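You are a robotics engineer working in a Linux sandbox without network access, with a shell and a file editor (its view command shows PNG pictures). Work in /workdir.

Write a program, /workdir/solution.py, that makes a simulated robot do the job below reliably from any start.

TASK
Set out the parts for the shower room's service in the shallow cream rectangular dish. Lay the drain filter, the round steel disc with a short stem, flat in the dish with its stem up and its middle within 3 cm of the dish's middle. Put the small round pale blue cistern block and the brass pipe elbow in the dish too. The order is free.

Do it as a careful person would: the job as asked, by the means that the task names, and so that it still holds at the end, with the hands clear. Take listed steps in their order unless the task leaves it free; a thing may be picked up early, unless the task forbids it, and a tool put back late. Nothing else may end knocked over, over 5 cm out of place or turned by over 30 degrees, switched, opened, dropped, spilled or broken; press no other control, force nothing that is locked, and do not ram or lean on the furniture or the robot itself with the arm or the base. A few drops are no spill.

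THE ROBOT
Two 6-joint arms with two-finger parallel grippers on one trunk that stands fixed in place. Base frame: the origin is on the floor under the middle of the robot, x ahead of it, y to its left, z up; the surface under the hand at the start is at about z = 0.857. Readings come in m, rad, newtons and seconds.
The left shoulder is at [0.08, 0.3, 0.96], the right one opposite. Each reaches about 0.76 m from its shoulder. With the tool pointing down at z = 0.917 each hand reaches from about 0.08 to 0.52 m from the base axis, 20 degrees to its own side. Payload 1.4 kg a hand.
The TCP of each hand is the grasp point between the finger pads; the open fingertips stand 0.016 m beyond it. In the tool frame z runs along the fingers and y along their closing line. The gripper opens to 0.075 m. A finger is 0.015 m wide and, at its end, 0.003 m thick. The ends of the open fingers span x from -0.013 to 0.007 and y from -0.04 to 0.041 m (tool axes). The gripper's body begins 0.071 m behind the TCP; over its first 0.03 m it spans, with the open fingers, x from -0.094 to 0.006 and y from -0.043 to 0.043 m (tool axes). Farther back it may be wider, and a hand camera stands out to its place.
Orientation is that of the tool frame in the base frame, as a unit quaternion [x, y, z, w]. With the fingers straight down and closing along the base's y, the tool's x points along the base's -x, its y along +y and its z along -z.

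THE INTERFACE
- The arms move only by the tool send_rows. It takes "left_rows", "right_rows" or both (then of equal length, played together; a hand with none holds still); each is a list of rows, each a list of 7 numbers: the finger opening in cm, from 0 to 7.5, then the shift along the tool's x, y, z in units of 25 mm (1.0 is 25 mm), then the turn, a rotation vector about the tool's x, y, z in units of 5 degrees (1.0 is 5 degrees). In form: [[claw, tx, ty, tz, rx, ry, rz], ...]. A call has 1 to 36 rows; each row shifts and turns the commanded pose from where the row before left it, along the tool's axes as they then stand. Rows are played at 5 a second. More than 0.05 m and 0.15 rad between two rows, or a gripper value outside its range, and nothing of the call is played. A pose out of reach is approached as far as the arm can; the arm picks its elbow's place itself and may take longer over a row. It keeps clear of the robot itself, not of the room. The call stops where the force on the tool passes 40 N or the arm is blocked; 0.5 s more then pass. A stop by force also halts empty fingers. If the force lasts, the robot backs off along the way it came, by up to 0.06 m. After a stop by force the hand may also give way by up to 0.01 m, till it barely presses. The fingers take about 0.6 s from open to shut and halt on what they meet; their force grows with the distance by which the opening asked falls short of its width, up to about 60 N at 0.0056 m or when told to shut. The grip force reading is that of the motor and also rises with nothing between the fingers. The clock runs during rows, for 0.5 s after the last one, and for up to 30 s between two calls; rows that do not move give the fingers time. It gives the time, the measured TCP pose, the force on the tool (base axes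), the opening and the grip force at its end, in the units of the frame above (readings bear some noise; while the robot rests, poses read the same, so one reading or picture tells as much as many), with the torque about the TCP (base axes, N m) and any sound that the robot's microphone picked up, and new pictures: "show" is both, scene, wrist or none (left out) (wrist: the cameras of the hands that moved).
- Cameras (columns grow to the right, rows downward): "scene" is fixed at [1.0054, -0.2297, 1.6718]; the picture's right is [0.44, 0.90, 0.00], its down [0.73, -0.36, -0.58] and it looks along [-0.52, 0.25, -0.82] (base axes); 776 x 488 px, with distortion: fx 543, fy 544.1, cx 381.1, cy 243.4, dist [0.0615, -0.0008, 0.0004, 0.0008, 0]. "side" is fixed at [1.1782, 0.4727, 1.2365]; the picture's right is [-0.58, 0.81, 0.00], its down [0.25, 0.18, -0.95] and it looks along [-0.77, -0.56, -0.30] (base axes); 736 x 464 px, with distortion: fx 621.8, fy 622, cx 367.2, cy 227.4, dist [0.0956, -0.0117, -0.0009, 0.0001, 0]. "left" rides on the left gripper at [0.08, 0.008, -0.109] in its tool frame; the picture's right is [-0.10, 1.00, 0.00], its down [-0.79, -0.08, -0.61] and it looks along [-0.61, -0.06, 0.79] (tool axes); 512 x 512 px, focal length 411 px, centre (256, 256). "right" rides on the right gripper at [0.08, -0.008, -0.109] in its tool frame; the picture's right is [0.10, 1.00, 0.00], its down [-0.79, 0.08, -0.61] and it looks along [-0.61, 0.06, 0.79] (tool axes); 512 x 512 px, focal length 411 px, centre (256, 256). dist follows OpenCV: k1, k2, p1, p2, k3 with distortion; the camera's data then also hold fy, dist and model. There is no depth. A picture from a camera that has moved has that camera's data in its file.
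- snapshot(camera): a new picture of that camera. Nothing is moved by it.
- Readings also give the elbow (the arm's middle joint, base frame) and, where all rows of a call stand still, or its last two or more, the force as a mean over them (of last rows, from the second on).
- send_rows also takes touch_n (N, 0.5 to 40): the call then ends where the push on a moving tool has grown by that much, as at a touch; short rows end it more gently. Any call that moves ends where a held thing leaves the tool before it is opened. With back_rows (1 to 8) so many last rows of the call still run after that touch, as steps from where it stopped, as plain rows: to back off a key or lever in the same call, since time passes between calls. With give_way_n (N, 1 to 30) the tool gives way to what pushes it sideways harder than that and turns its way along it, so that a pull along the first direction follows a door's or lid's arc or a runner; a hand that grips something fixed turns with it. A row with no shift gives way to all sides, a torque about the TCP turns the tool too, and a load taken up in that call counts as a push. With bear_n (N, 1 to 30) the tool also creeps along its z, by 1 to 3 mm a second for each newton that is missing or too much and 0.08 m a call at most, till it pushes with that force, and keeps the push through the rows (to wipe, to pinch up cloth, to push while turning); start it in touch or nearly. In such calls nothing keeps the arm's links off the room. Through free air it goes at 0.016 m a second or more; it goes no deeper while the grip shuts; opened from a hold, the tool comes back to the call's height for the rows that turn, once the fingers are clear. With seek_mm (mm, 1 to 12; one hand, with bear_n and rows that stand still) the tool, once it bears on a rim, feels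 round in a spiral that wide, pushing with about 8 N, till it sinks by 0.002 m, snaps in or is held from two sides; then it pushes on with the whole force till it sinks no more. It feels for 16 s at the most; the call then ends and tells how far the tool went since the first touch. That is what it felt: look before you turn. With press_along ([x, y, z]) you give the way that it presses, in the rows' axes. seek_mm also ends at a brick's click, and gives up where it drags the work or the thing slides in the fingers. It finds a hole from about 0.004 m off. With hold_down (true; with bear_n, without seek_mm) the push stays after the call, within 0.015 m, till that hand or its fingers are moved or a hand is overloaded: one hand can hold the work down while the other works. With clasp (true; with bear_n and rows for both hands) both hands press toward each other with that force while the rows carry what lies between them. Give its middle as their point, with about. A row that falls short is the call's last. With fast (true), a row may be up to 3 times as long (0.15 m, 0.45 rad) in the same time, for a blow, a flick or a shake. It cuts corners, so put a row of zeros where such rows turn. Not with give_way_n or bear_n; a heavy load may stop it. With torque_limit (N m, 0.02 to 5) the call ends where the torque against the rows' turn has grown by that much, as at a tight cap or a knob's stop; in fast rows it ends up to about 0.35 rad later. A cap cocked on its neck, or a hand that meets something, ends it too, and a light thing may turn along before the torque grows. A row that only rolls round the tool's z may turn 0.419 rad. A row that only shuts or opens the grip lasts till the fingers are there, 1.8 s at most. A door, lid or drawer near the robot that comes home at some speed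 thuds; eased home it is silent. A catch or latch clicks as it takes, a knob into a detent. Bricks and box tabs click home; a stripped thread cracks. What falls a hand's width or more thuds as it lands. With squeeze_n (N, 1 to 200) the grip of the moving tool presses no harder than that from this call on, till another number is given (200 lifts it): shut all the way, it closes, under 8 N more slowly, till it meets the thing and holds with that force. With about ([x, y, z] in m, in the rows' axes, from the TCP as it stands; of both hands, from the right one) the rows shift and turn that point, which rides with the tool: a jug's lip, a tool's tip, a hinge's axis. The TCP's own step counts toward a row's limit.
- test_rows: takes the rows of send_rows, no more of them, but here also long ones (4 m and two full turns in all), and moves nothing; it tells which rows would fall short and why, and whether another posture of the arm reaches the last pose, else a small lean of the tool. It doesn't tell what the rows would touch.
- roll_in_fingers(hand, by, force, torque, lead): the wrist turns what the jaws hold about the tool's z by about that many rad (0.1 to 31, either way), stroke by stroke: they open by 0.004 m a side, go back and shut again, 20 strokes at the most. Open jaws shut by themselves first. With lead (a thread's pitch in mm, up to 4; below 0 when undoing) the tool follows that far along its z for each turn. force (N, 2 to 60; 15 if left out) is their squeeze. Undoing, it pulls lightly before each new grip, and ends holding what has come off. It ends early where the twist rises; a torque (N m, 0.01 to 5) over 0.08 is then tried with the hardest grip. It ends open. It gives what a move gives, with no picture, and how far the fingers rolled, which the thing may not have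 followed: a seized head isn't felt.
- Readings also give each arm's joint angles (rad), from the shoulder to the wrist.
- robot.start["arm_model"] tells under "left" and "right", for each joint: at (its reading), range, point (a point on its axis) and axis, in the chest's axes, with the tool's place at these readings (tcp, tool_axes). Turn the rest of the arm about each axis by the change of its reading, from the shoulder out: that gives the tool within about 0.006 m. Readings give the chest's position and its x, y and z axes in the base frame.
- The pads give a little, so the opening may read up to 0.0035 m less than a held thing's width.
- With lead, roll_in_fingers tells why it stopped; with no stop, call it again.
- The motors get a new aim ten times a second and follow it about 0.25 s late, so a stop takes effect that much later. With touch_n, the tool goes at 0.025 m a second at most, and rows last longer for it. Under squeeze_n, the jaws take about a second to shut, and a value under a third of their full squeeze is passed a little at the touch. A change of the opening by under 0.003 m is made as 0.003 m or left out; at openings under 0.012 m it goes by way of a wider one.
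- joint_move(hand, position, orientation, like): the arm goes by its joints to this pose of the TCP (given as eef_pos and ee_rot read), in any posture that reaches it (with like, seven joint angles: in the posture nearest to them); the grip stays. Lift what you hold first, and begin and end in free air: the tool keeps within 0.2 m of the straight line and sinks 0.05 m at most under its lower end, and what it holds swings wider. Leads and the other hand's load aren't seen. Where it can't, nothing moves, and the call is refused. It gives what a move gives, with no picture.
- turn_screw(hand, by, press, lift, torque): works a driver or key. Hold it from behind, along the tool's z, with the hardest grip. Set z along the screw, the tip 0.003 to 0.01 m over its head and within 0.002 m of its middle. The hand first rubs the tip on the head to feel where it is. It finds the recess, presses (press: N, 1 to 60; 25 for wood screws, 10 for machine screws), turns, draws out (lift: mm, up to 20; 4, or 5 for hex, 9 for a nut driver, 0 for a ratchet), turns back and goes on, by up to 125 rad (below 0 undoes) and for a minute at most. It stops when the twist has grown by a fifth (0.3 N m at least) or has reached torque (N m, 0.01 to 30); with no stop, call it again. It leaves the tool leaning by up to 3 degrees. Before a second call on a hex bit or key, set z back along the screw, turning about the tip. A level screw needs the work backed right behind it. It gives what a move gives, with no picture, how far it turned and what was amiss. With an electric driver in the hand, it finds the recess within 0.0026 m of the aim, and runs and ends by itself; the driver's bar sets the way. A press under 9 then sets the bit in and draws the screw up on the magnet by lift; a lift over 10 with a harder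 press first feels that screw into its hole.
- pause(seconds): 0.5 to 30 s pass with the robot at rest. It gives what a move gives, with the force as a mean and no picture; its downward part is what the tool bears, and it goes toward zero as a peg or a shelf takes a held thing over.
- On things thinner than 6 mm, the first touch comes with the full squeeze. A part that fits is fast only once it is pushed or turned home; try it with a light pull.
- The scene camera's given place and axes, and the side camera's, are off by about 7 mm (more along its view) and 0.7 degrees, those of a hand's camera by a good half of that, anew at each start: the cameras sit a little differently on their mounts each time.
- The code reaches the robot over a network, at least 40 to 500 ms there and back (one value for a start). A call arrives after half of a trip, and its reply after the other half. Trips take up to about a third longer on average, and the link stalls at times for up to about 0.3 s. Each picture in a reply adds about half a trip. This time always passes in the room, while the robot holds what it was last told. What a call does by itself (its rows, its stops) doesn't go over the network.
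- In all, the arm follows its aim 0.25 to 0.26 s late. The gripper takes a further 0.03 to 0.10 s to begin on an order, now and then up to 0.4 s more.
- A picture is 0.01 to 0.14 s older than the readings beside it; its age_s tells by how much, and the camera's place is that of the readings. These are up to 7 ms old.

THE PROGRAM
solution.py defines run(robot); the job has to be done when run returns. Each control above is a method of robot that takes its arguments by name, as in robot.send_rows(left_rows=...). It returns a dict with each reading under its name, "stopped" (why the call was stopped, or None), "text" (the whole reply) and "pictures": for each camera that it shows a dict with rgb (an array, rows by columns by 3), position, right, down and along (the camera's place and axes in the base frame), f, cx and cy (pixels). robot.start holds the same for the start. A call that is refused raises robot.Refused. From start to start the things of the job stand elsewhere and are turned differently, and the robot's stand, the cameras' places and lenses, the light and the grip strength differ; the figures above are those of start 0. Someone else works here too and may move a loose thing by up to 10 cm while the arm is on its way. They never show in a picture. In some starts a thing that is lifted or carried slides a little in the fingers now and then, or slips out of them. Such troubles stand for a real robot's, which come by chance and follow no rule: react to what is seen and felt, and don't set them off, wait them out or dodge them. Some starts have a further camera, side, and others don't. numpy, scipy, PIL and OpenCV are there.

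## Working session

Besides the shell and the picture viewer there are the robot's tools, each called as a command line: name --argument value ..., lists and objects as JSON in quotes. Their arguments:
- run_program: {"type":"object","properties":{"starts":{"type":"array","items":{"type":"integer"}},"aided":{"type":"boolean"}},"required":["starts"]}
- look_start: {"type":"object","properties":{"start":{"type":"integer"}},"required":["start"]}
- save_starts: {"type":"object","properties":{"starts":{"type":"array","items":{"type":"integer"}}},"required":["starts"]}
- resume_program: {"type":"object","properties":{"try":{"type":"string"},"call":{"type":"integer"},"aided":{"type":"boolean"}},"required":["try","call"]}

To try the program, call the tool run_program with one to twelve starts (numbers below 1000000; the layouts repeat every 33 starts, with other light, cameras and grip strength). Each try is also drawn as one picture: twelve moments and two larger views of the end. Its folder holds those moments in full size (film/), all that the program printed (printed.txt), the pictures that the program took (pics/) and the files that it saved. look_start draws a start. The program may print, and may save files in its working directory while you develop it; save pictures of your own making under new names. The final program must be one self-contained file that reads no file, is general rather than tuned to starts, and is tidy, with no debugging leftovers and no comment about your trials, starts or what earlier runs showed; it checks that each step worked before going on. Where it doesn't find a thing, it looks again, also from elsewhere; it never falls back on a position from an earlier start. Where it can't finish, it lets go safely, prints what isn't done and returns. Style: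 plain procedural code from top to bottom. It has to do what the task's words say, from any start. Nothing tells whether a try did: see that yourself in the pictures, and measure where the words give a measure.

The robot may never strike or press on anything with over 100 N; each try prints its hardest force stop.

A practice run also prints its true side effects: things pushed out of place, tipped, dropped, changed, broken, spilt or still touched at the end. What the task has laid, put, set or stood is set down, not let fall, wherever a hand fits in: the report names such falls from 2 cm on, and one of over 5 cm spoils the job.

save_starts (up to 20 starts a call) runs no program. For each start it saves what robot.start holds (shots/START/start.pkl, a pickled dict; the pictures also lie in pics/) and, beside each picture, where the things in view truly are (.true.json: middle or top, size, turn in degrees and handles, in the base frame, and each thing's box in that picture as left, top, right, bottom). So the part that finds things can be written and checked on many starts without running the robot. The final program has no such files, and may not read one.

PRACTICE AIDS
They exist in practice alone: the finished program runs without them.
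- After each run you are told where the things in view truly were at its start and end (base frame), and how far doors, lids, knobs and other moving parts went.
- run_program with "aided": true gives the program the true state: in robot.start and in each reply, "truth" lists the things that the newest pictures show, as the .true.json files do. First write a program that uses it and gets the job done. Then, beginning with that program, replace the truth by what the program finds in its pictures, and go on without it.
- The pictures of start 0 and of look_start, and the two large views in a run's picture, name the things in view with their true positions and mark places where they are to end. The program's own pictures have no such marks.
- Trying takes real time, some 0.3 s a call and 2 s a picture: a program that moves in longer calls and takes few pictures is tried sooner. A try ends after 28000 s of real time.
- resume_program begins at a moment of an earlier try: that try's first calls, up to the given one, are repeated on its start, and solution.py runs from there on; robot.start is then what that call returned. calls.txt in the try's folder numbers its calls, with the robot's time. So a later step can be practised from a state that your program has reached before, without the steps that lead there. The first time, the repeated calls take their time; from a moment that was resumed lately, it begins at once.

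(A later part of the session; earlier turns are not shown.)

View /workdir/view/a.png

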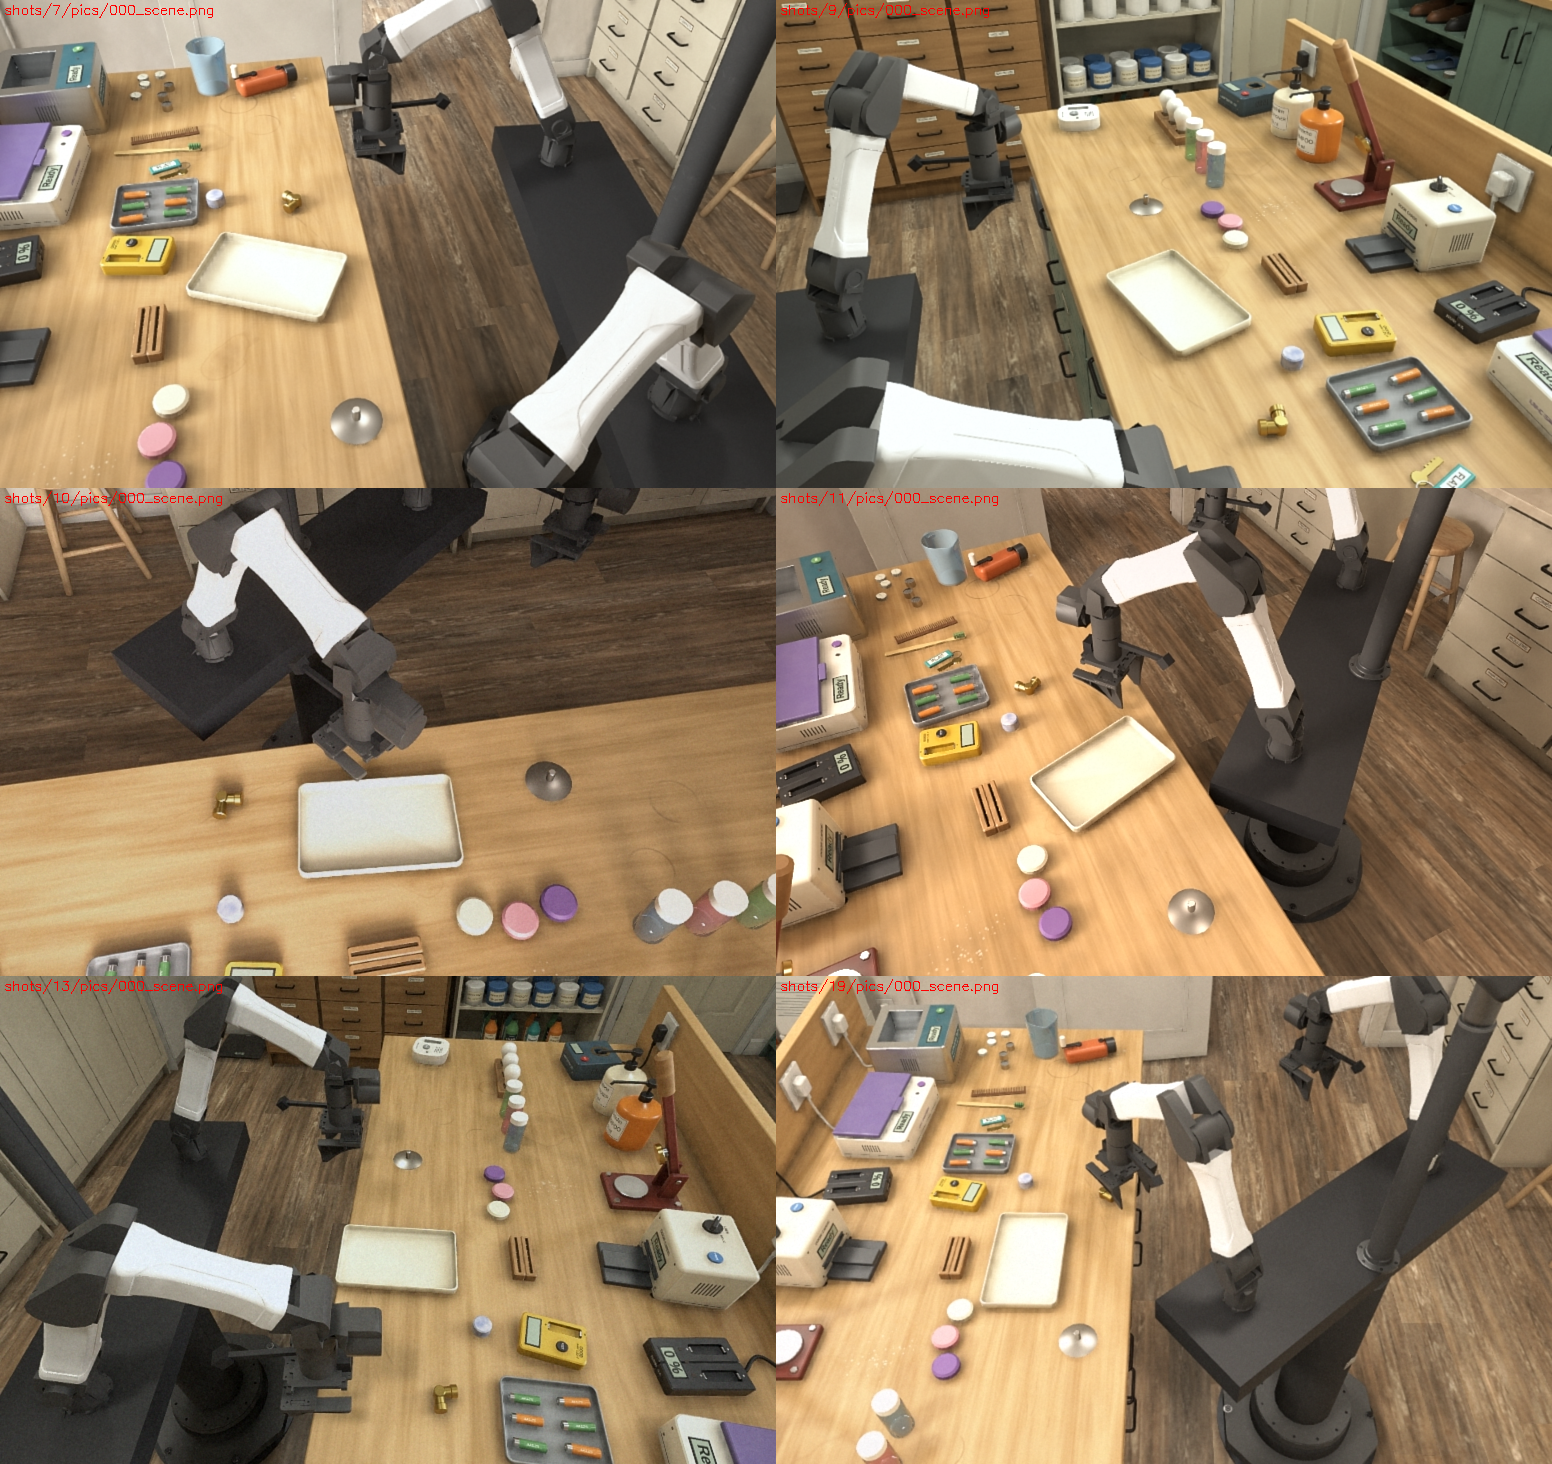

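View /workdir/view/b.png

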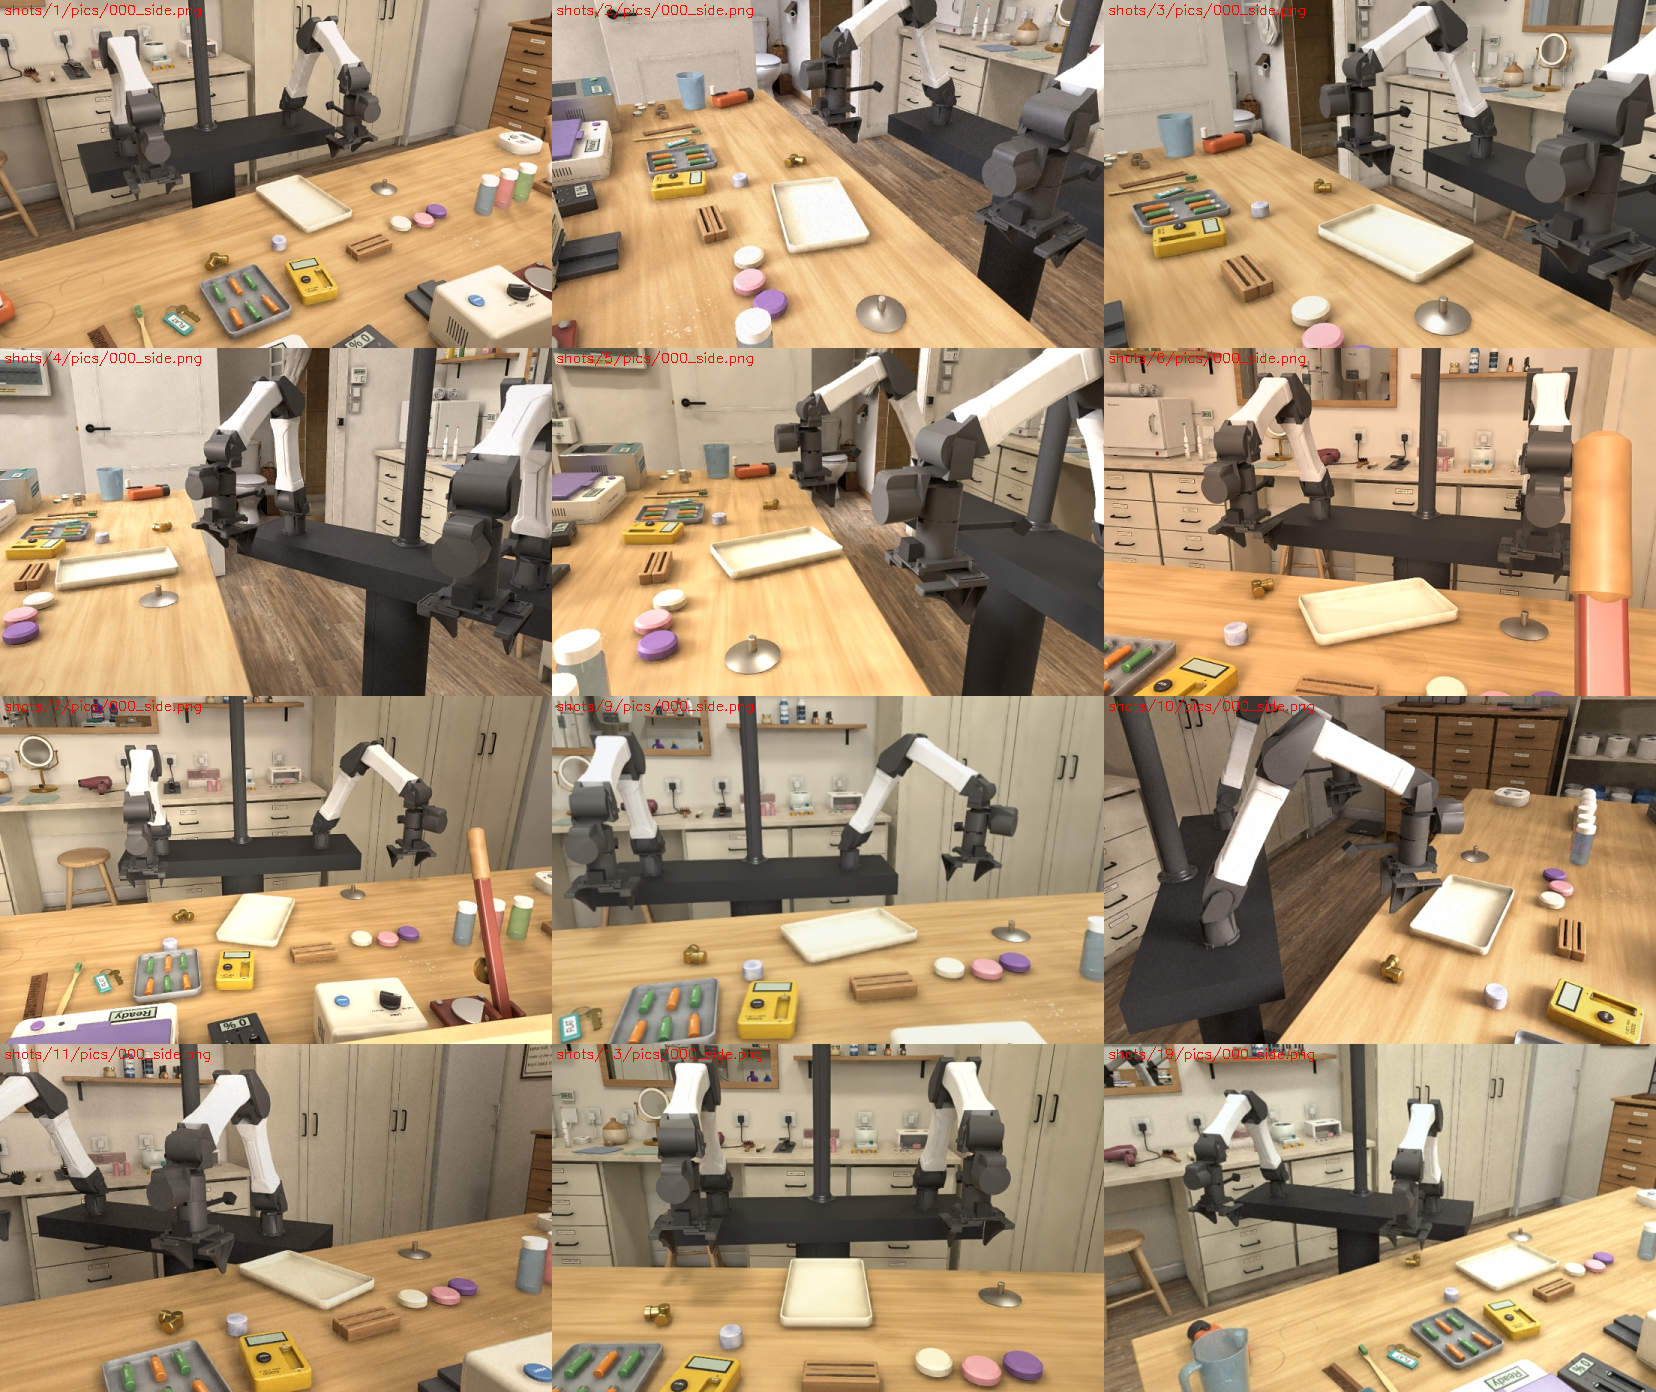

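save_starts --starts '[33,34,35,36,37,38,39,40,41,42,43,44,45,46,47,48,49,50,51,52]'

```text
shots/33: start.pkl, pics/000_scene.true.json, pics/000_right.true.json, pics/000_left.true.json, pics/000_side.true.json
shots/34: start.pkl, pics/000_scene.true.json, pics/000_right.true.json, pics/000_left.true.json, pics/000_side.true.json
shots/35: start.pkl, pics/000_scene.true.json, pics/000_right.true.json, pics/000_left.true.json, pics/000_side.true.json
shots/36: start.pkl, pics/000_scene.true.json, pics/000_right.true.json, pics/000_left.true.json, pics/000_side.true.json
shots/37: start.pkl, pics/000_scene.true.json, pics/000_right.true.json, pics/000_left.true.json, pics/000_side.true.json
shots/38: start.pkl, pics/000_scene.true.json, pics/000_right.true.json, pics/000_left.true.json, pics/000_side.true.json
shots/39: start.pkl, pics/000_scene.true.json, pics/000_right.true.json, pics/000_left.true.json, pics/000_side.true.json
shots/40: start.pkl, pics/000_scene.true.json, pics/000_right.true.json, pics/000_left.true.json, pics/000_side.true.json
shots/41: start.pkl, pics/000_scene.true.json, pics/000_right.true.json, pics/000_left.true.json, pics/000_side.true.json
shots/42: start.pkl, pics/000_scene.true.json, pics/000_right.true.json, pics/000_left.true.json, pics/000_side.true.json
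shots/43: start.pkl, pics/000_scene.true.json, pics/000_right.true.json, pics/000_left.true.json, pics/000_side.true.json
shots/44: start.pkl, pics/000_scene.true.json, pics/000_right.true.json, pics/000_left.true.json, pics/000_side.true.json
shots/45: start.pkl, pics/000_scene.true.json, pics/000_right.true.json, pics/000_left.true.json, pics/000_side.true.json
shots/46: start.pkl, pics/000_scene.true.json, pics/000_right.true.json, pics/000_left.true.json, pics/000_side.true.json
shots/47: start.pkl, pics/000_scene.true.json, pics/000_right.true.json, pics/000_left.true.json, pics/000_side.true.json
shots/48: start.pkl, pics/000_scene.true.json, pics/000_right.true.json, pics/000_left.true.json, pics/000_side.true.json
shots/49: start.pkl, pics/000_scene.true.json, pics/000_right.true.json, pics/000_left.true.json, pics/000_side.true.json
shots/50: start.pkl, pics/000_scene.true.json, pics/000_right.true.json, pics/000_left.true.json, pics/000_side.true.json
shots/51: start.pkl, pics/000_scene.true.json, pics/000_right.true.json, pics/000_left.true.json, pics/000_side.true.json
shots/52: start.pkl, pics/000_scene.true.json, pics/000_right.true.json, pics/000_left.true.json, pics/000_side.true.json
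```

```bash
cd /workdir && cat > tools/common.py <<'E'
import json,pickle,glob,numpy as np,cv2,os
NAMES={'drain hair trap':'filter','cream welcome tray':'dish','cistern block':'block','brass elbow':'elbow'}
def starts(): return sorted(int(p.split('/')[-1]) for p in glob.glob('/workdir/shots/*'))
def load(s):
    d=pickle.load(open(f'/workdir/shots/{s}/start.pkl','rb'))
    t=json.load(open(f'/workdir/shots/{s}/pics/000_scene.true.json'))['things']
    T={NAMES[x['name']]:x for x in t if x['name'] in NAMES and 'centre' in x}
    return d,T,t
def proj(p,X):
    X=np.atleast_2d(X)-p['position']
    z=X@p['along']; x=X@p['right']/z; y=X@p['down']/z
    if 'dist' in p:
        k1,k2,p1,p2,k3=p['dist']; r=x*x+y*y; g=1+k1*r+k2*r*r+k3*r**3
        x,y=x*g+2*p1*x*y+p2*(r+2*x*x), y*g+p1*(r+2*y*y)+2*p2*x*y
    return np.stack([p['f']*x+p['cx'],p.get('fy',p['f'])*y+p['cy']],-1)
def mont(ims,cols):
    ims=list(ims)
    while len(ims)%cols: ims.append(np.zeros_like(ims[0]))
    return np.vstack([np.hstack(ims[i:i+cols]) for i in range(0,len(ims),cols)])
E
cat > /tmp/a.py <<'E'
import sys; sys.path.insert(0,'/workdir/tools')
from common import *
for s in sorted(starts(),key=lambda s:(s%33,s)):
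    d,T,t=load(s)
    p=d['pictures']['scene']
    def r(n):
        c=np.array(T[n]['centre'][:2]); return f"{n} {c} L{np.linalg.norm(c-[.06,.3]):.2f} R{np.linalg.norm(c-[.06,-.3]):.2f}"
    print(s,'side' in d['pictures'],p['position'].round(2),T['dish']['foot_top_z'][0],' | '.join(r(n) for n in ['dish','filter','block','elbow']))
rows=[]
for n in ['filter','block','elbow']:
  for cam in ['scene','side']:
    for s in [0,1,2,3,5,6,7,8,10,12]:
        d,T,t=load(s); p=d['pictures'][cam]
        c=np.array(T[n]['centre']); u=proj(p,c)[0]; w=0.055*p['f']/np.linalg.norm(c-p['position'])
        M=np.array([[w/80,0,u[0]-w],[0,w/80,u[1]-w]])
        rows.append(cv2.warpAffine(p['rgb'][...,::-1].copy(),M,(160,160),flags=cv2.WARP_INVERSE_MAP|cv2.INTER_CUBIC))
cv2.imwrite('view/a.png',mont(rows,10))
E
python3 /tmp/a.py
```

```text
0 True [ 1.01 -0.23  1.67] 0.857 dish [0.623 0.015] L0.63 R0.65 | filter [0.662 0.261] L0.60 R0.82 | block [ 0.736 -0.2  ] L0.84 R0.68 | elbow [ 0.494 -0.264] L0.71 R0.44
33 True [0.67 0.62 1.59] 0.867 dish [0.623 0.015] L0.63 R0.65 | filter [0.662 0.261] L0.60 R0.82 | block [ 0.736 -0.2  ] L0.84 R0.68 | elbow [ 0.494 -0.264] L0.71 R0.44
1 True [1.27 0.08 1.47] 0.853 dish [0.588 0.046] L0.59 R0.63 | filter [0.615 0.297] L0.56 R0.82 | block [ 0.728 -0.095] L0.78 R0.70 | elbow [ 0.729 -0.244] L0.86 R0.67
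34 True [0.74 0.6  1.63] 0.862 dish [0.588 0.046] L0.59 R0.63 | filter [0.615 0.297] L0.56 R0.82 | block [ 0.728 -0.095] L0.78 R0.70 | elbow [ 0.729 -0.244] L0.86 R0.67
2 True [ 1.31 -0.02  1.43] 0.861 dish [ 0.66  -0.001] L0.67 R0.67 | filter [0.701 0.282] L0.64 R0.87 | block [ 0.751 -0.198] L0.85 R0.70 | elbow [ 0.597 -0.23 ] L0.75 R0.54
35 True [ 1.01 -0.3   1.69] 0.869 dish [ 0.66  -0.001] L0.67 R0.67 | filter [0.701 0.282] L0.64 R0.87 | block [ 0.751 -0.198] L0.85 R0.70 | elbow [ 0.597 -0.23 ] L0.75 R0.54
3 True [ 0.92 -0.34  1.65] 0.86 dish [0.567 0.033] L0.57 R0.61 | filter [0.624 0.243] L0.57 R0.78 | block [ 0.726 -0.206] L0.84 R0.67 | elbow [ 0.564 -0.268] L0.76 R0.51
36 True [1.12 0.2  1.52] 0.851 dish [0.567 0.033] L0.57 R0.61 | filter [0.624 0.243] L0.57 R0.78 | block [ 0.726 -0.206] L0.84 R0.67 | elbow [ 0.564 -0.268] L0.76 R0.51
4 True [-0.08 -1.2   1.84] 0.868 dish [ 0.559 -0.419] L0.88 R0.51 | filter [ 0.599 -0.231] L0.76 R0.54 | block [ 0.463 -0.631] L1.01 R0.52 | elbow [ 0.3   -0.595] L0.93 R0.38
37 True [ 1.17 -0.45  1.66] 0.86 dish [ 0.559 -0.419] L0.88 R0.51 | filter [ 0.599 -0.231] L0.76 R0.54 | block [ 0.463 -0.631] L1.01 R0.52 | elbow [ 0.3   -0.595] L0.93 R0.38
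5 True [0.28 0.47 1.69] 0.856 dish [ 0.605 -0.024] L0.63 R0.61 | filter [0.709 0.294] L0.65 R0.88 | block [ 0.698 -0.253] L0.84 R0.64 | elbow [ 0.552 -0.342] L0.81 R0.49
38 True [0.46 0.53 1.69] 0.864 dish [ 0.605 -0.024] L0.63 R0.61 | filter [0.709 0.294] L0.65 R0.88 | block [ 0.698 -0.253] L0.84 R0.64 | elbow [ 0.552 -0.342] L0.81 R0.49
6 True [ 1.   -0.47  1.5 ] 0.856 dish [0.6  0.05] L0.60 R0.64 | filter [0.579 0.289] L0.52 R0.79 | block [ 0.746 -0.125] L0.81 R0.71 | elbow [ 0.584 -0.177] L0.71 R0.54
39 True [ 1.28 -0.7   1.58] 0.856 dish [0.6  0.05] L0.60 R0.64 | filter [0.579 0.289] L0.52 R0.79 | block [ 0.746 -0.125] L0.81 R0.71 | elbow [ 0.584 -0.177] L0.71 R0.54
7 True [0.53 0.8  1.68] 0.867 dish [0.653 0.014] L0.66 R0.67 | filter [0.52  0.302] L0.46 R0.76 | block [ 0.764 -0.199] L0.86 R0.71 | elbow [ 0.622 -0.179] L0.74 R0.57
40 True [ 0.51 -0.42  1.77] 0.862 dish [0.653 0.014] L0.66 R0.67 | filter [0.52  0.302] L0.46 R0.76 | block [ 0.764 -0.199] L0.86 R0.71 | elbow [ 0.622 -0.179] L0.74 R0.57
8 True [1.09 0.07 1.64] 0.862 dish [ 0.661 -0.003] L0.67 R0.67 | filter [0.585 0.242] L0.53 R0.75 | block [ 0.76  -0.181] L0.85 R0.71 | elbow [ 0.552 -0.214] L0.71 R0.50
41 True [1.03 0.21 1.66] 0.863 dish [ 0.661 -0.003] L0.67 R0.67 | filter [0.585 0.242] L0.53 R0.75 | block [ 0.76  -0.181] L0.85 R0.71 | elbow [ 0.552 -0.214] L0.71 R0.50
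9 True [ 0.39 -0.64  1.59] 0.869 dish [0.612 0.21 ] L0.56 R0.75 | filter [0.633 0.54 ] L0.62 R1.02 | block [0.748 0.026] L0.74 R0.76 | elbow [ 0.673 -0.078] L0.72 R0.65
42 True [0.05 0.47 1.82] 0.869 dish [0.612 0.21 ] L0.56 R0.75 | filter [0.633 0.54 ] L0.62 R1.02 | block [0.748 0.026] L0.74 R0.76 | elbow [ 0.673 -0.078] L0.72 R0.65
10 True [ 0.83 -0.69  1.73] 0.865 dish [ 0.539 -0.378] L0.83 R0.49 | filter [ 0.691 -0.139] L0.77 R0.65 | block [ 0.47 -0.61] L1.00 R0.51 | elbow [ 0.343 -0.505] L0.85 R0.35
43 True [1.2  0.06 1.54] 0.866 dish [ 0.539 -0.378] L0.83 R0.49 | filter [ 0.691 -0.139] L0.77 R0.65 | block [ 0.47 -0.61] L1.00 R0.51 | elbow [ 0.343 -0.505] L0.85 R0.35
11 True [-0.01  1.02  1.7 ] 0.859 dish [0.352 0.495] L0.35 R0.85 | filter [0.102 0.677] L0.38 R0.98 | block [0.583 0.465] L0.55 R0.93 | elbow [0.612 0.359] L0.56 R0.86
44 True [0.2  0.74 1.68] 0.852 dish [0.599 0.101] L0.57 R0.67 | filter [0.551 0.407] L0.50 R0.86 | block [ 0.741 -0.083] L0.78 R0.71 | elbow [ 0.686 -0.179] L0.79 R0.64
12 True [1.02 0.21 1.66] 0.864 dish [0.602 0.111] L0.57 R0.68 | filter [0.58  0.268] L0.52 R0.77 | block [ 0.728 -0.198] L0.83 R0.68 | elbow [ 0.562 -0.233] L0.73 R0.51
45 True [ 0.93 -0.36  1.63] 0.851 dish [0.602 0.111] L0.57 R0.68 | filter [0.58  0.268] L0.52 R0.77 | block [ 0.728 -0.198] L0.83 R0.68 | elbow [ 0.562 -0.233] L0.73 R0.51
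13 True [ 0.54 -0.59  1.63] 0.852 dish [ 0.57  -0.027] L0.61 R0.58 | filter [0.601 0.287] L0.54 R0.80 | block [ 0.72  -0.182] L0.82 R0.67 | elbow [ 0.644 -0.311] L0.85 R0.58
46 True [ 1.17 -0.38  1.45] 0.862 dish [ 0.57  -0.027] L0.61 R0.58 | filter [0.601 0.287] L0.54 R0.80 | block [ 0.72  -0.182] L0.82 R0.67 | elbow [ 0.644 -0.311] L0.85 R0.58
14 True [ 0.93 -0.63  1.5 ] 0.866 dish [ 0.656 -0.029] L0.68 R0.65 | filter [0.671 0.244] L0.61 R0.82 | block [ 0.717 -0.229] L0.84 R0.66 | elbow [ 0.636 -0.304] L0.83 R0.58
47 True [ 0.93 -0.61  1.53] 0.865 dish [ 0.656 -0.029] L0.68 R0.65 | filter [0.671 0.244] L0.61 R0.82 | block [ 0.717 -0.229] L0.84 R0.66 | elbow [ 0.636 -0.304] L0.83 R0.58
15 True [0.67 0.44 1.71] 0.86 dish [0.575 0.03 ] L0.58 R0.61 | filter [0.646 0.197] L0.59 R0.77 | block [ 0.707 -0.283] L0.87 R0.65 | elbow [ 0.555 -0.106] L0.64 R0.53
48 True [1.1  0.34 1.51] 0.857 dish [0.575 0.03 ] L0.58 R0.61 | filter [0.646 0.197] L0.59 R0.77 | block [ 0.707 -0.283] L0.87 R0.65 | elbow [ 0.555 -0.106] L0.64 R0.53
16 True [1.36 0.86 1.67] 0.859 dish [0.623 0.082] L0.60 R0.68 | filter [0.545 0.311] L0.49 R0.78 | block [ 0.711 -0.123] L0.78 R0.67 | elbow [ 0.629 -0.093] L0.69 R0.61
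49 True [ 0.78 -0.58  1.59] 0.858 dish [0.623 0.082] L0.60 R0.68 | filter [0.545 0.311] L0.49 R0.78 | block [ 0.711 -0.123] L0.78 R0.67 | elbow [ 0.629 -0.093] L0.69 R0.61
17 True [0.89 0.46 1.64] 0.861 dish [0.6   0.087] L0.58 R0.66 | filter [0.615 0.292] L0.56 R0.81 | block [ 0.721 -0.154] L0.80 R0.68 | elbow [ 0.617 -0.275] L0.80 R0.56
50 True [1.12 0.24 1.59] 0.857 dish [0.6   0.087] L0.58 R0.66 | filter [0.615 0.292] L0.56 R0.81 | block [ 0.721 -0.154] L0.80 R0.68 | elbow [ 0.617 -0.275] L0.80 R0.56
18 True [ 1.07 -0.35  1.61] 0.86 dish [0.603 0.062] L0.59 R0.65 | filter [0.654 0.281] L0.59 R0.83 | block [ 0.788 -0.029] L0.80 R0.78 | elbow [ 0.615 -0.131] L0.70 R0.58
51 True [ 1.3  -0.03  1.47] 0.863 dish [0.603 0.062] L0.59 R0.65 | filter [0.654 0.281] L0.59 R0.83 | block [ 0.788 -0.029] L0.80 R0.78 | elbow [ 0.615 -0.131] L0.70 R0.58
19 True [-0.42  0.9   1.94] 0.853 dish [0.411 0.576] L0.45 R0.94 | filter [0.186 0.603] L0.33 R0.91 | block [0.606 0.459] L0.57 R0.93 | elbow [0.457 0.329] L0.40 R0.74
52 True [1.1 0.6 1.6] 0.86 dish [0.411 0.576] L0.45 R0.94 | filter [0.186 0.603] L0.33 R0.91 | block [0.606 0.459] L0.57 R0.93 | elbow [0.457 0.329] L0.40 R0.74
```

View /workdir/view/a.png

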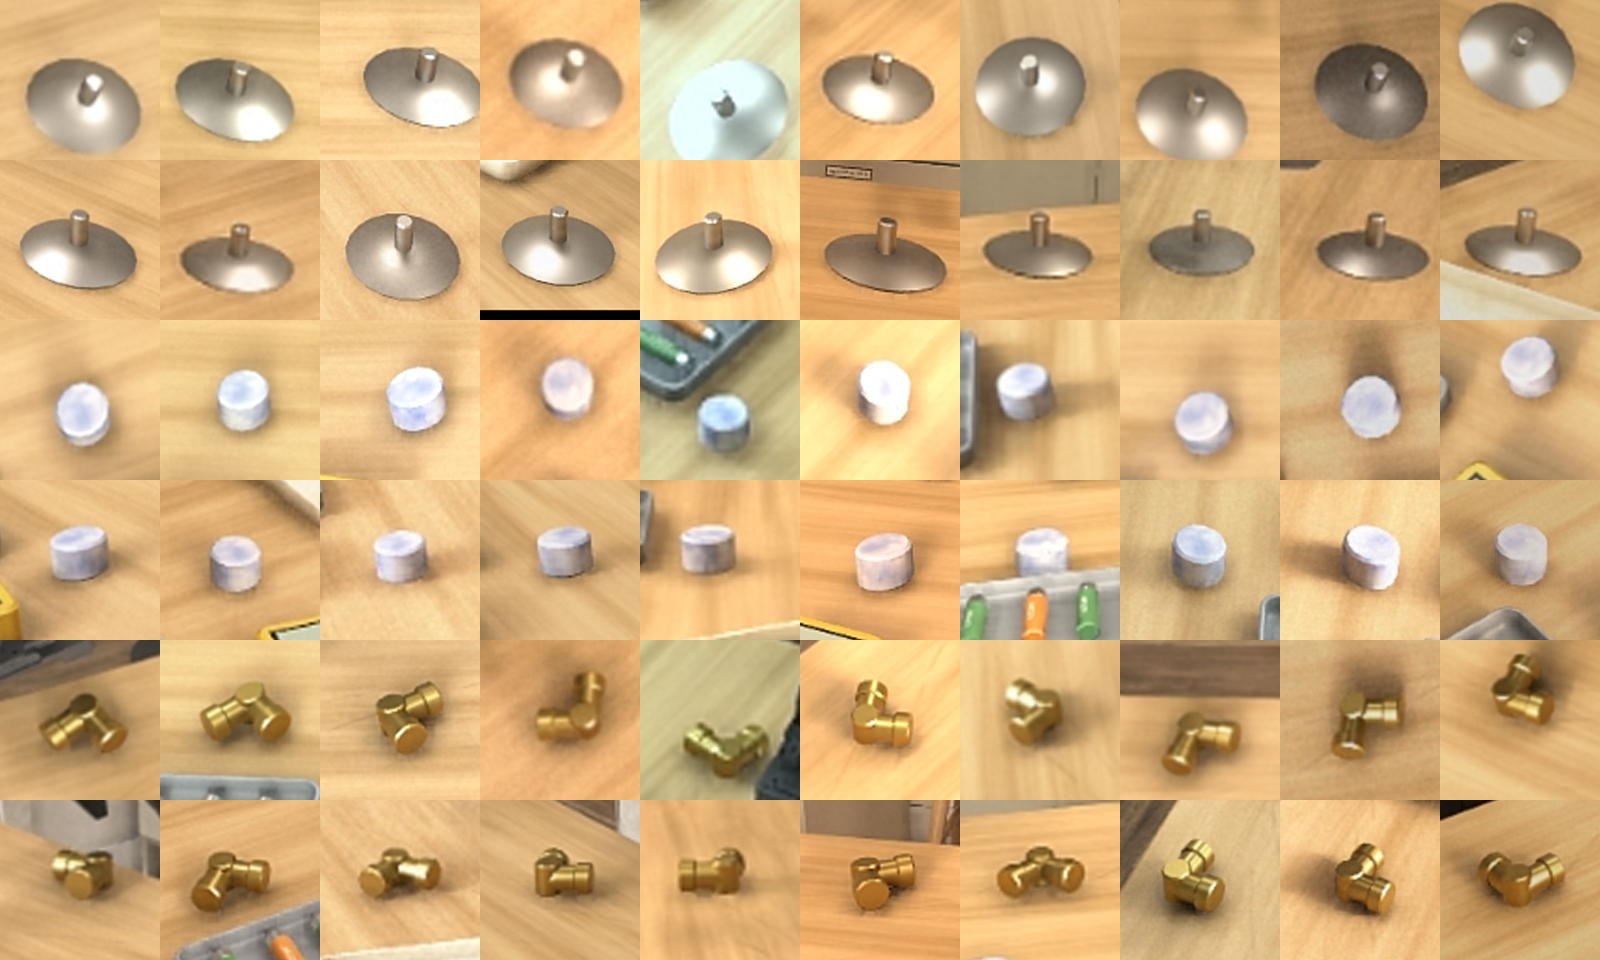

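```bash
cd /workdir && cat > tools/kin.py <<'E'
import numpy as np
from scipy.spatial.transform import Rotation as Rot
def fk(m,q,chest=np.array([0,0,0.96])):
    R=np.eye(3); t=chest.copy(); pts=[];axs=[]
    for a,p,d in zip(np.array(m['axis']),np.array(m['point']),np.array(q)-m['at']):
        pts.append(R@p+t); axs.append(R@a)
        Rj=Rot.from_rotvec(a*d).as_matrix()
        t=t+R@(p-Rj@p); R=R@Rj
    return R@np.array(m['tcp'])+t, R@np.array(m['tool_axes']).T, np.array(pts), np.array(axs)
def ori(az,tilt,roll=0):
    return Rot.from_euler('z',az).as_matrix()@Rot.from_euler('y',-tilt).as_matrix()@np.diag([-1.,1,-1])@Rot.from_euler('z',roll).as_matrix()
E
cat > /tmp/a.py <<'E'
import sys; sys.path.insert(0,'/workdir/tools')
from common import *; from kin import *
d,T,t=load(0); m=d['arm_model']['right']
P=np.array(m['point']); print(np.linalg.norm(P[3]-P[1]),np.linalg.norm(P[4]-P[3]))
for q in ([0,0,0,0,0,np.pi/2,0],[0,np.pi/2,0,0.035,0,np.pi/2,0]):
    p,R,pts,ax=fk(m,q); print(p.round(4),R.round(2),pts.round(4))
for tilt in range(0,91,5):
    th=np.radians(tilt)
    wz=0.88+0.2405*np.cos(th)+0.0437*np.sin(th)-0.96
    print(tilt, round(0.02+np.sqrt(0.516**2-wz**2)+0.2405*np.sin(th)-0.0437*np.cos(th),3), 'cam h',round(0.02+0.109*np.cos(th)-0.08*np.sin(th),3))
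for s in starts():
    d,T,t=load(s)
    if s<20: print(s,d['left_ee_rot'],d['left_joint angles'],d['right_ee_rot'],d['pictures']['left']['f'],d['pictures']['right']['f'],d['pictures']['left']['rgb'].shape)
E
python3 /tmp/a.py
cat > solution.py <<'E'
import numpy as np, pickle, os, sys
from scipy.spatial.transform import Rotation as Rot
def ori(az,tilt,roll=0):
    az,tilt,roll=np.radians([az,tilt,roll])
    return Rot.from_euler('z',az).as_matrix()@Rot.from_euler('y',-tilt).as_matrix()@np.diag([-1.,1,-1])@Rot.from_euler('z',roll).as_matrix()
def run(robot):
    print(os.getcwd(), os.path.exists('/workdir/tools'), os.cpu_count())
    S={'r':robot.start}; log=[robot.start]
    cmd={h:(np.array(robot.start[h+'_eef_pos']),Rot.from_quat(robot.start[h+'_ee_rot']).as_matrix()) for h in ('left','right')}
    def go(h,p,R,claw=7.5,step=0.03,**k):
        p0,R0=cmd[h]; p=np.array(p,float)
        rv=Rot.from_matrix(R0.T@R).as_rotvec()
        n=int(max(1,np.ceil(np.linalg.norm(p-p0)/step),np.ceil(np.linalg.norm(rv)/0.12)))
        rows=[];Rc=R0
        for i in range(n):
            rows.append([claw,*(Rc.T@(p-p0)/n/0.025),*(np.degrees(rv/n)/5)]); Rc=Rc@Rot.from_rotvec(rv/n).as_matrix()
        r=robot.send_rows(**{h+'_rows':[[float(x) for x in w] for w in rows]},**k); cmd[h]=(p,R); log.append(r)
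        Rm=Rot.from_quat(r[h+'_ee_rot']).as_matrix()
        print(h,'t',r['clock'],'cmd',p,'err',((np.array(r[h+'_eef_pos'])-p)*1000).round(1),np.degrees(Rot.from_matrix(Rm@R.T).as_rotvec()).round(1),'F',r[h+'_contact_force'],r[h+'_ft_torque'],r[h+'_joint angles'],r['stopped'])
        return r
    go('left',[0.40,0.30,1.0],ori(0,0))
    r=go('left',[0.75,0.25,1.1],ori(-4,80),show='both'); print(r['text']); print(r.keys(), r['pictures'].keys())
    go('left',[0.75,0.25,1.1],ori(-4,80,90),show='both')
    go('left',[0.66,0.16,1.1],ori(-55,85,0),show='both',claw=3)
    go('left',[0.66,0.16,1.1],ori(-55,85,90),show='both',claw=0)
    go('left',[0.66,0.40,1.0],ori(10,65,0),claw=3)
    go('left',[0.66,0.40,0.94],ori(10,65,0),claw=3,show='both')
    for z in np.arange(0.93,0.865,-0.006):
        r=go('left',[0.66,0.40,z],ori(10,65,0),claw=3,step=0.003)
        if r['stopped'] or r['left_contact_force'][2]>20: break
    log.append(robot.snapshot(camera='left')); log.append(robot.snapshot(camera='scene')); print(log[-1].keys())
    pickle.dump(log,open('log.pkl','wb'))
E
```

```text
0.26399162865515263 0.2522429186320203
[ 0.0638 -0.3     1.7093] [[ 1. -0. -0.]
 [ 0.  1. -0.]
 [ 0.  0.  1.]] [[ 0.06   -0.3     0.9191]
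 [ 0.08   -0.3     0.96  ]
 [ 0.08   -0.3     0.96  ]
 [ 0.08   -0.2999  1.224 ]
 [ 0.0199 -0.3     1.469 ]
 [-0.0196 -0.3     1.543 ]
 [ 0.0199 -0.3     1.5783]]
[ 0.8296 -0.3     0.9592] [[-0.03  0.    1.  ]
 [-0.    1.   -0.  ]
 [-1.   -0.   -0.03]] [[ 0.06   -0.3     0.9191]
 [ 0.08   -0.3     0.96  ]
 [ 0.08   -0.3     0.96  ]
 [ 0.344  -0.2999  0.96  ]
 [ 0.5909 -0.3     1.0115]
 [ 0.6663 -0.3     1.0484]
 [ 0.7002 -0.3     1.0077]]
0 0.467 cam h 0.129
5 0.487 cam h 0.122
10 0.508 cam h 0.113
15 0.529 cam h 0.105
20 0.551 cam h 0.095
25 0.574 cam h 0.085
30 0.596 cam h 0.074
35 0.618 cam h 0.063
40 0.64 cam h 0.052
45 0.661 cam h 0.041
50 0.681 cam h 0.029
55 0.699 cam h 0.017
60 0.716 cam h 0.005
65 0.732 cam h -0.006
70 0.745 cam h -0.018
75 0.756 cam h -0.029
80 0.765 cam h -0.04
85 0.772 cam h -0.05
90 0.775 cam h -0.06
0 [0.0, 1.0, 0.004, 0.003] [-0.005, 0.466, 0.0, 1.627, 1.042, 1.578, -0.005] [0.0, 1.0, 0.003, 0.001] 410.7 410.7 (512, 512, 3)
1 [0.001, 1.0, 0.003, 0.002] [-0.003, 0.466, 0.0, 1.628, 1.044, 1.578, -0.005] [0.0, 1.0, 0.002, -0.001] 410.7 410.7 (512, 512, 3)
2 [0.0, 1.0, -0.003, 0.002] [-0.005, 0.463, 0.0, 1.628, 1.047, 1.564, -0.005] [-0.003, 1.0, 0.0, 0.0] 410.7 410.7 (512, 512, 3)
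3 [0.0, 1.0, 0.002, 0.0] [-0.005, 0.466, 0.0, 1.627, 1.049, 1.576, -0.005] [-0.006, 1.0, -0.004, 0.002] 410.7 410.7 (512, 512, 3)
4 [0.004, 1.0, -0.003, 0.001] [0.003, 0.464, 0.0, 1.628, 1.047, 1.566, -0.005] [-0.005, 1.0, 0.005, 0.001] 410.7 410.7 (512, 512, 3)
5 [0.004, 1.0, -0.004, 0.001] [0.003, 0.464, 0.0, 1.628, 1.047, 1.564, -0.005] [0.0, 1.0, 0.003, 0.004] 410.7 410.7 (512, 512, 3)
6 [-0.001, 1.0, -0.005, 0.005] [-0.007, 0.468, 0.0, 1.627, 1.038, 1.562, -0.005] [-0.004, 1.0, -0.003, 0.0] 410.7 410.7 (512, 512, 3)
7 [-0.001, 1.0, 0.005, 0.002] [-0.623, 0.496, 0.0, 1.574, 1.063, 1.576, -0.621] [-0.005, 1.0, -0.003, 0.001] 410.7 410.7 (512, 512, 3)
8 [0.001, 1.0, 0.004, 0.005] [-0.003, 0.464, 0.0, 1.627, 1.04, 1.58, -0.005] [0.0, 1.0, 0.004, -0.001] 410.7 410.7 (512, 512, 3)
9 [-0.001, 1.0, 0.003, -0.002] [-0.874, 0.473, 0.0, 1.627, 1.04, 1.576, -0.873] [0.0, 1.0, -0.004, 0.002] 410.7 410.7 (512, 512, 3)
10 [0.0, 1.0, 0.004, -0.006] [-0.003, 0.459, 0.0, 1.614, 1.08, 1.578, -0.003] [-0.003, 1.0, 0.002, 0.005] 410.7 410.7 (512, 512, 3)
11 [0.003, 1.0, 0.004, 0.0] [0.002, 0.466, 0.0, 1.63, 1.047, 1.578, -0.005] [-0.004, 1.0, -0.003, 0.0] 410.7 410.7 (512, 512, 3)
12 [0.001, 1.0, -0.003, 0.001] [-0.003, 0.466, 0.0, 1.627, 1.045, 1.566, -0.005] [-0.005, 1.0, -0.003, 0.003] 410.7 410.7 (512, 512, 3)
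13 [0.004, 1.0, -0.003, 0.002] [0.005, 0.463, 0.0, 1.628, 1.047, 1.566, -0.003] [0.0, 1.0, 0.003, 0.002] 410.7 410.7 (512, 512, 3)
14 [-0.001, 1.0, -0.004, 0.003] [-0.009, 0.464, 0.0, 1.63, 1.042, 1.562, -0.005] [-0.004, 1.0, -0.003, 0.004] 410.7 410.7 (512, 512, 3)
15 [0.005, 1.0, 0.004, 0.004] [0.005, 0.464, 0.0, 1.627, 1.042, 1.578, -0.005] [-0.005, 1.0, -0.003, 0.002] 410.7 410.7 (512, 512, 3)
16 [-0.001, 1.0, 0.008, 0.001] [-0.707, 0.48, 0.0, 1.595, 1.054, 1.583, -0.705] [-0.004, 1.0, -0.003, 0.001] 410.7 410.7 (512, 512, 3)
17 [0.0, 1.0, -0.004, 0.004] [-0.005, 0.464, 0.0, 1.628, 1.04, 1.564, -0.005] [-0.004, 1.0, -0.003, 0.0] 410.7 410.7 (512, 512, 3)
18 [0.0, 1.0, 0.002, 0.0] [-0.005, 0.464, 0.0, 1.63, 1.047, 1.576, -0.005] [-0.006, 1.0, -0.003, 0.001] 410.7 410.7 (512, 512, 3)
19 [0.0, 1.0, 0.004, 0.0] [-0.003, 0.466, 0.0, 1.628, 1.047, 1.58, -0.005] [-0.001, 1.0, -0.004, -0.006] 410.7 410.7 (512, 512, 3)
```

run_program --starts '[0]' --aided true

```text
start 0: the program ran to its end; ended at 38 s after 20 calls; force stops 0; side effects: none; picture: runs/003_start0/film.png
truly, at the start (base frame, m): drain hair trap middle [0.662, 0.261, 0.872], turned -14.0 degrees; cream welcome tray top [0.623, 0.015, 0.862], turned 81.0 degrees; cistern block middle [0.736, -0.2, 0.869], turned -92.0 degrees; cream welcome tray middle [0.623, 0.015, 0.867], turned 81.0 degrees; brass elbow middle [0.494, -0.264, 0.868], turned 107.0 degrees; rechargeable cell middle [0.779, -0.329, 0.868], turned -99.0 degrees; rechargeable cell middle [0.775, -0.366, 0.868], turned -100.0 degrees; rechargeable cell middle [0.782, -0.298, 0.868], turned -98.0 degrees; sewing things drawer middle [0.608, -0.553, 0.682], slid to 0.0 (shut 0.0, open 0.304); cell tray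 middle [0.818, -0.334, 0.866], turned -97.0 degrees; flat key middle [0.79, -0.449, 0.861], turned 103.0 degrees; plain soap round middle [0.834, 0.238, 0.866], turned 83.0 degrees; spare soaps drawer middle [0.675, 0.025, 0.682], slid to 0.0 (shut 0.0, open 0.304); torch switch middle [0.506, -0.733, 0.902], slid to -0.0 (shut 0.0, open 0.003); wind-up torch middle [0.538, -0.725, 0.88], turned -77.0 degrees
truly, at the end (base frame, m): drain hair trap middle [0.662, 0.261, 0.872], turned -14.0 degrees; cream welcome tray top [0.623, 0.015, 0.862], turned 81.0 degrees; cistern block middle [0.736, -0.2, 0.869], turned -92.0 degrees; cream welcome tray middle [0.623, 0.015, 0.867], turned 81.0 degrees; brass elbow middle [0.494, -0.264, 0.868], turned 107.0 degrees; plain soap round middle [0.834, 0.238, 0.866], turned 83.0 degrees; travel bottle middle [0.896, 0.342, 0.906], turned 83.0 degrees; travel bottle middle [0.904, 0.411, 0.906], turned 83.0 degrees; travel bottle cap middle [0.896, 0.342, 0.95], turned 83.0 degrees; travel bottle cap middle [0.904, 0.411, 0.95], turned 83.0 degrees; travel bottle middle [0.912, 0.481, 0.906], turned 83.0 degrees; travel bottle cap middle [0.912, 0.481, 0.95], turned 83.0 degrees; plain soap round middle [0.842, 0.177, 0.866], turned 83.0 degrees; plain soap round middle [0.82, 0.119, 0.866], turned 83.0 degrees; light bulb middle [0.935, 0.589, 0.905], turned 83.0 degrees; bulb rack middle [0.942, 0.649, 0.869], turned -97.0 degrees
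truly, parts that move: sewing things drawer slides from 0 (shut) to 304 (open) mm: 0 at the start, 0 to 0 on the way, 0 at the end; spare soaps drawer slides from 0 (shut) to 304 (open) mm: 0 at the start, 0 to 0 on the way, 0 at the end; torch switch slides from 0 (shut) to 3 (open) mm: -0 at the start, -0 to -0 on the way, -0 at the end; soap press lever turns from 0 (shut) to 66 (open) degrees: -0 at the start, -0 to -0 on the way, -0 at the end
-0.5, 3.1] [0.03, 0.07, 0.02] [0.016, 0.677, 0.0, 1.14, -0.082, 0.632, -0.126] None
left t 16.1 cmd [0.66 0.16 1.1 ] err [ 2.6  1.4 -7.4] [-0.   1.   0.2] F [6.9, 0.8, 0.8] [-0.06, 0.17, -0.02] [0.059, 0.539, 0.0, 1.534, -0.349, 0.679, -1.676] None
left t 20.7 cmd [0.66 0.4  1.  ] err [-0.8 -2.9  4.6] [ 0.4 -0.6 -0.5] F [-11.6, -1.0, -2.0] [0.06, -0.1, -0.11] [-0.159, 0.548, 0.0, 1.429, 0.019, 1.578, -0.002] None
left t 22.0 cmd [0.66 0.4  0.94] err [ 1.3 -0.7  9.2] [ 0.4 -0.6 -0.3] F [2.2, 0.5, 2.1] [0.02, 0.13, 0.01] [-0.161, 0.614, 0.0, 1.553, -0.173, 1.581, -0.002] None
left t 23.7 cmd [0.66 0.4  0.93] err [ 1.1 -0.9  9.3] [ 0.4 -0.5 -0.3] F [0.3, -0.7, 1.9] [0.04, 0.08, -0.05] [-0.161, 0.628, 0.0, 1.571, -0.202, 1.581, -0.002] None
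left t 25.1 cmd [0.66  0.4   0.924] err [ 1.7 -0.6 10.1] [ 0.4 -0.6 -0.3] F [-0.6, 0.5, 2.0] [-0.02, 0.06, -0.03] [-0.161, 0.637, 0.0, 1.578, -0.22, 1.581, -0.002] None
left t 26.4 cmd [0.66  0.4   0.918] err [ 1.2 -0.8  9.2] [ 0.4 -0.6 -0.3] F [-2.0, -1.0, 1.1] [-0.02, 0.06, -0.04] [-0.161, 0.648, 0.0, 1.592, -0.243, 1.581, -0.002] None
left t 27.7 cmd [0.66  0.4   0.912] err [ 1.9 -0.7  8.6] [ 0.4 -0.6 -0.3] F [3.1, -0.6, 1.1] [0.04, 0.06, -0.02] [-0.161, 0.66, 0.0, 1.599, -0.262, 1.581, -0.002] None
left t 29.0 cmd [0.66  0.4   0.906] err [ 1.5 -0.8  9.3] [ 0.4 -0.6 -0.3] F [-0.7, -0.1, 2.0] [-0.01, 0.09, -0.06] [-0.161, 0.667, 0.0, 1.607, -0.279, 1.581, -0.002] None
left t 30.4 cmd [0.66 0.4  0.9 ] err [ 1.2 -0.6  9.1] [ 0.4 -0.6 -0.3] F [0.9, -0.7, 1.5] [0.0, 0.08, -0.04] [-0.161, 0.677, 0.0, 1.618, -0.298, 1.581, -0.002] None
left t 31.7 cmd [0.66  0.4   0.894] err [ 1.4 -0.5 11.5] [ 0.5 -0.7 -0.2] F [1.3, -0.4, 2.6] [-0.04, 0.27, -0.05] [-0.161, 0.684, 0.0, 1.623, -0.316, 1.581, -0.002] None
left t 33.0 cmd [0.66  0.4   0.888] err [ 1.6 -0.8 17. ] [ 0.5 -0.7 -0.2] F [0.8, -0.1, 6.2] [-0.23, 0.97, -0.14] [-0.161, 0.686, 0.0, 1.625, -0.318, 1.581, -0.002] None
left t 34.4 cmd [0.66  0.4   0.882] err [ 1.9 -0.9 22.5] [ 0.4 -0.9 -0.3] F [3.1, 1.3, 8.4] [-0.36, 1.72, -0.17] [-0.161, 0.688, 0.0, 1.625, -0.321, 1.581, -0.002] None
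left t 35.7 cmd [0.66  0.4   0.876] err [ 1.9 -0.7 27.8] [ 0.4 -0.9 -0.3] F [2.0, -0.7, 10.5] [-0.36, 2.07, -0.07] [-0.161, 0.688, 0.0, 1.627, -0.323, 1.581, -0.002] None
left t 37.0 cmd [0.66 0.4  0.87] err [ 1.8 -0.6 33. ] [ 0.4 -0.9 -0.3] F [-1.1, -0.2, 14.4] [-0.5, 2.75, -0.11] [-0.161, 0.689, 0.0, 1.627, -0.325, 1.581, -0.002] None
dict_keys(['stopped', 'text', 'taken', 'truth', 'pictures'])
```

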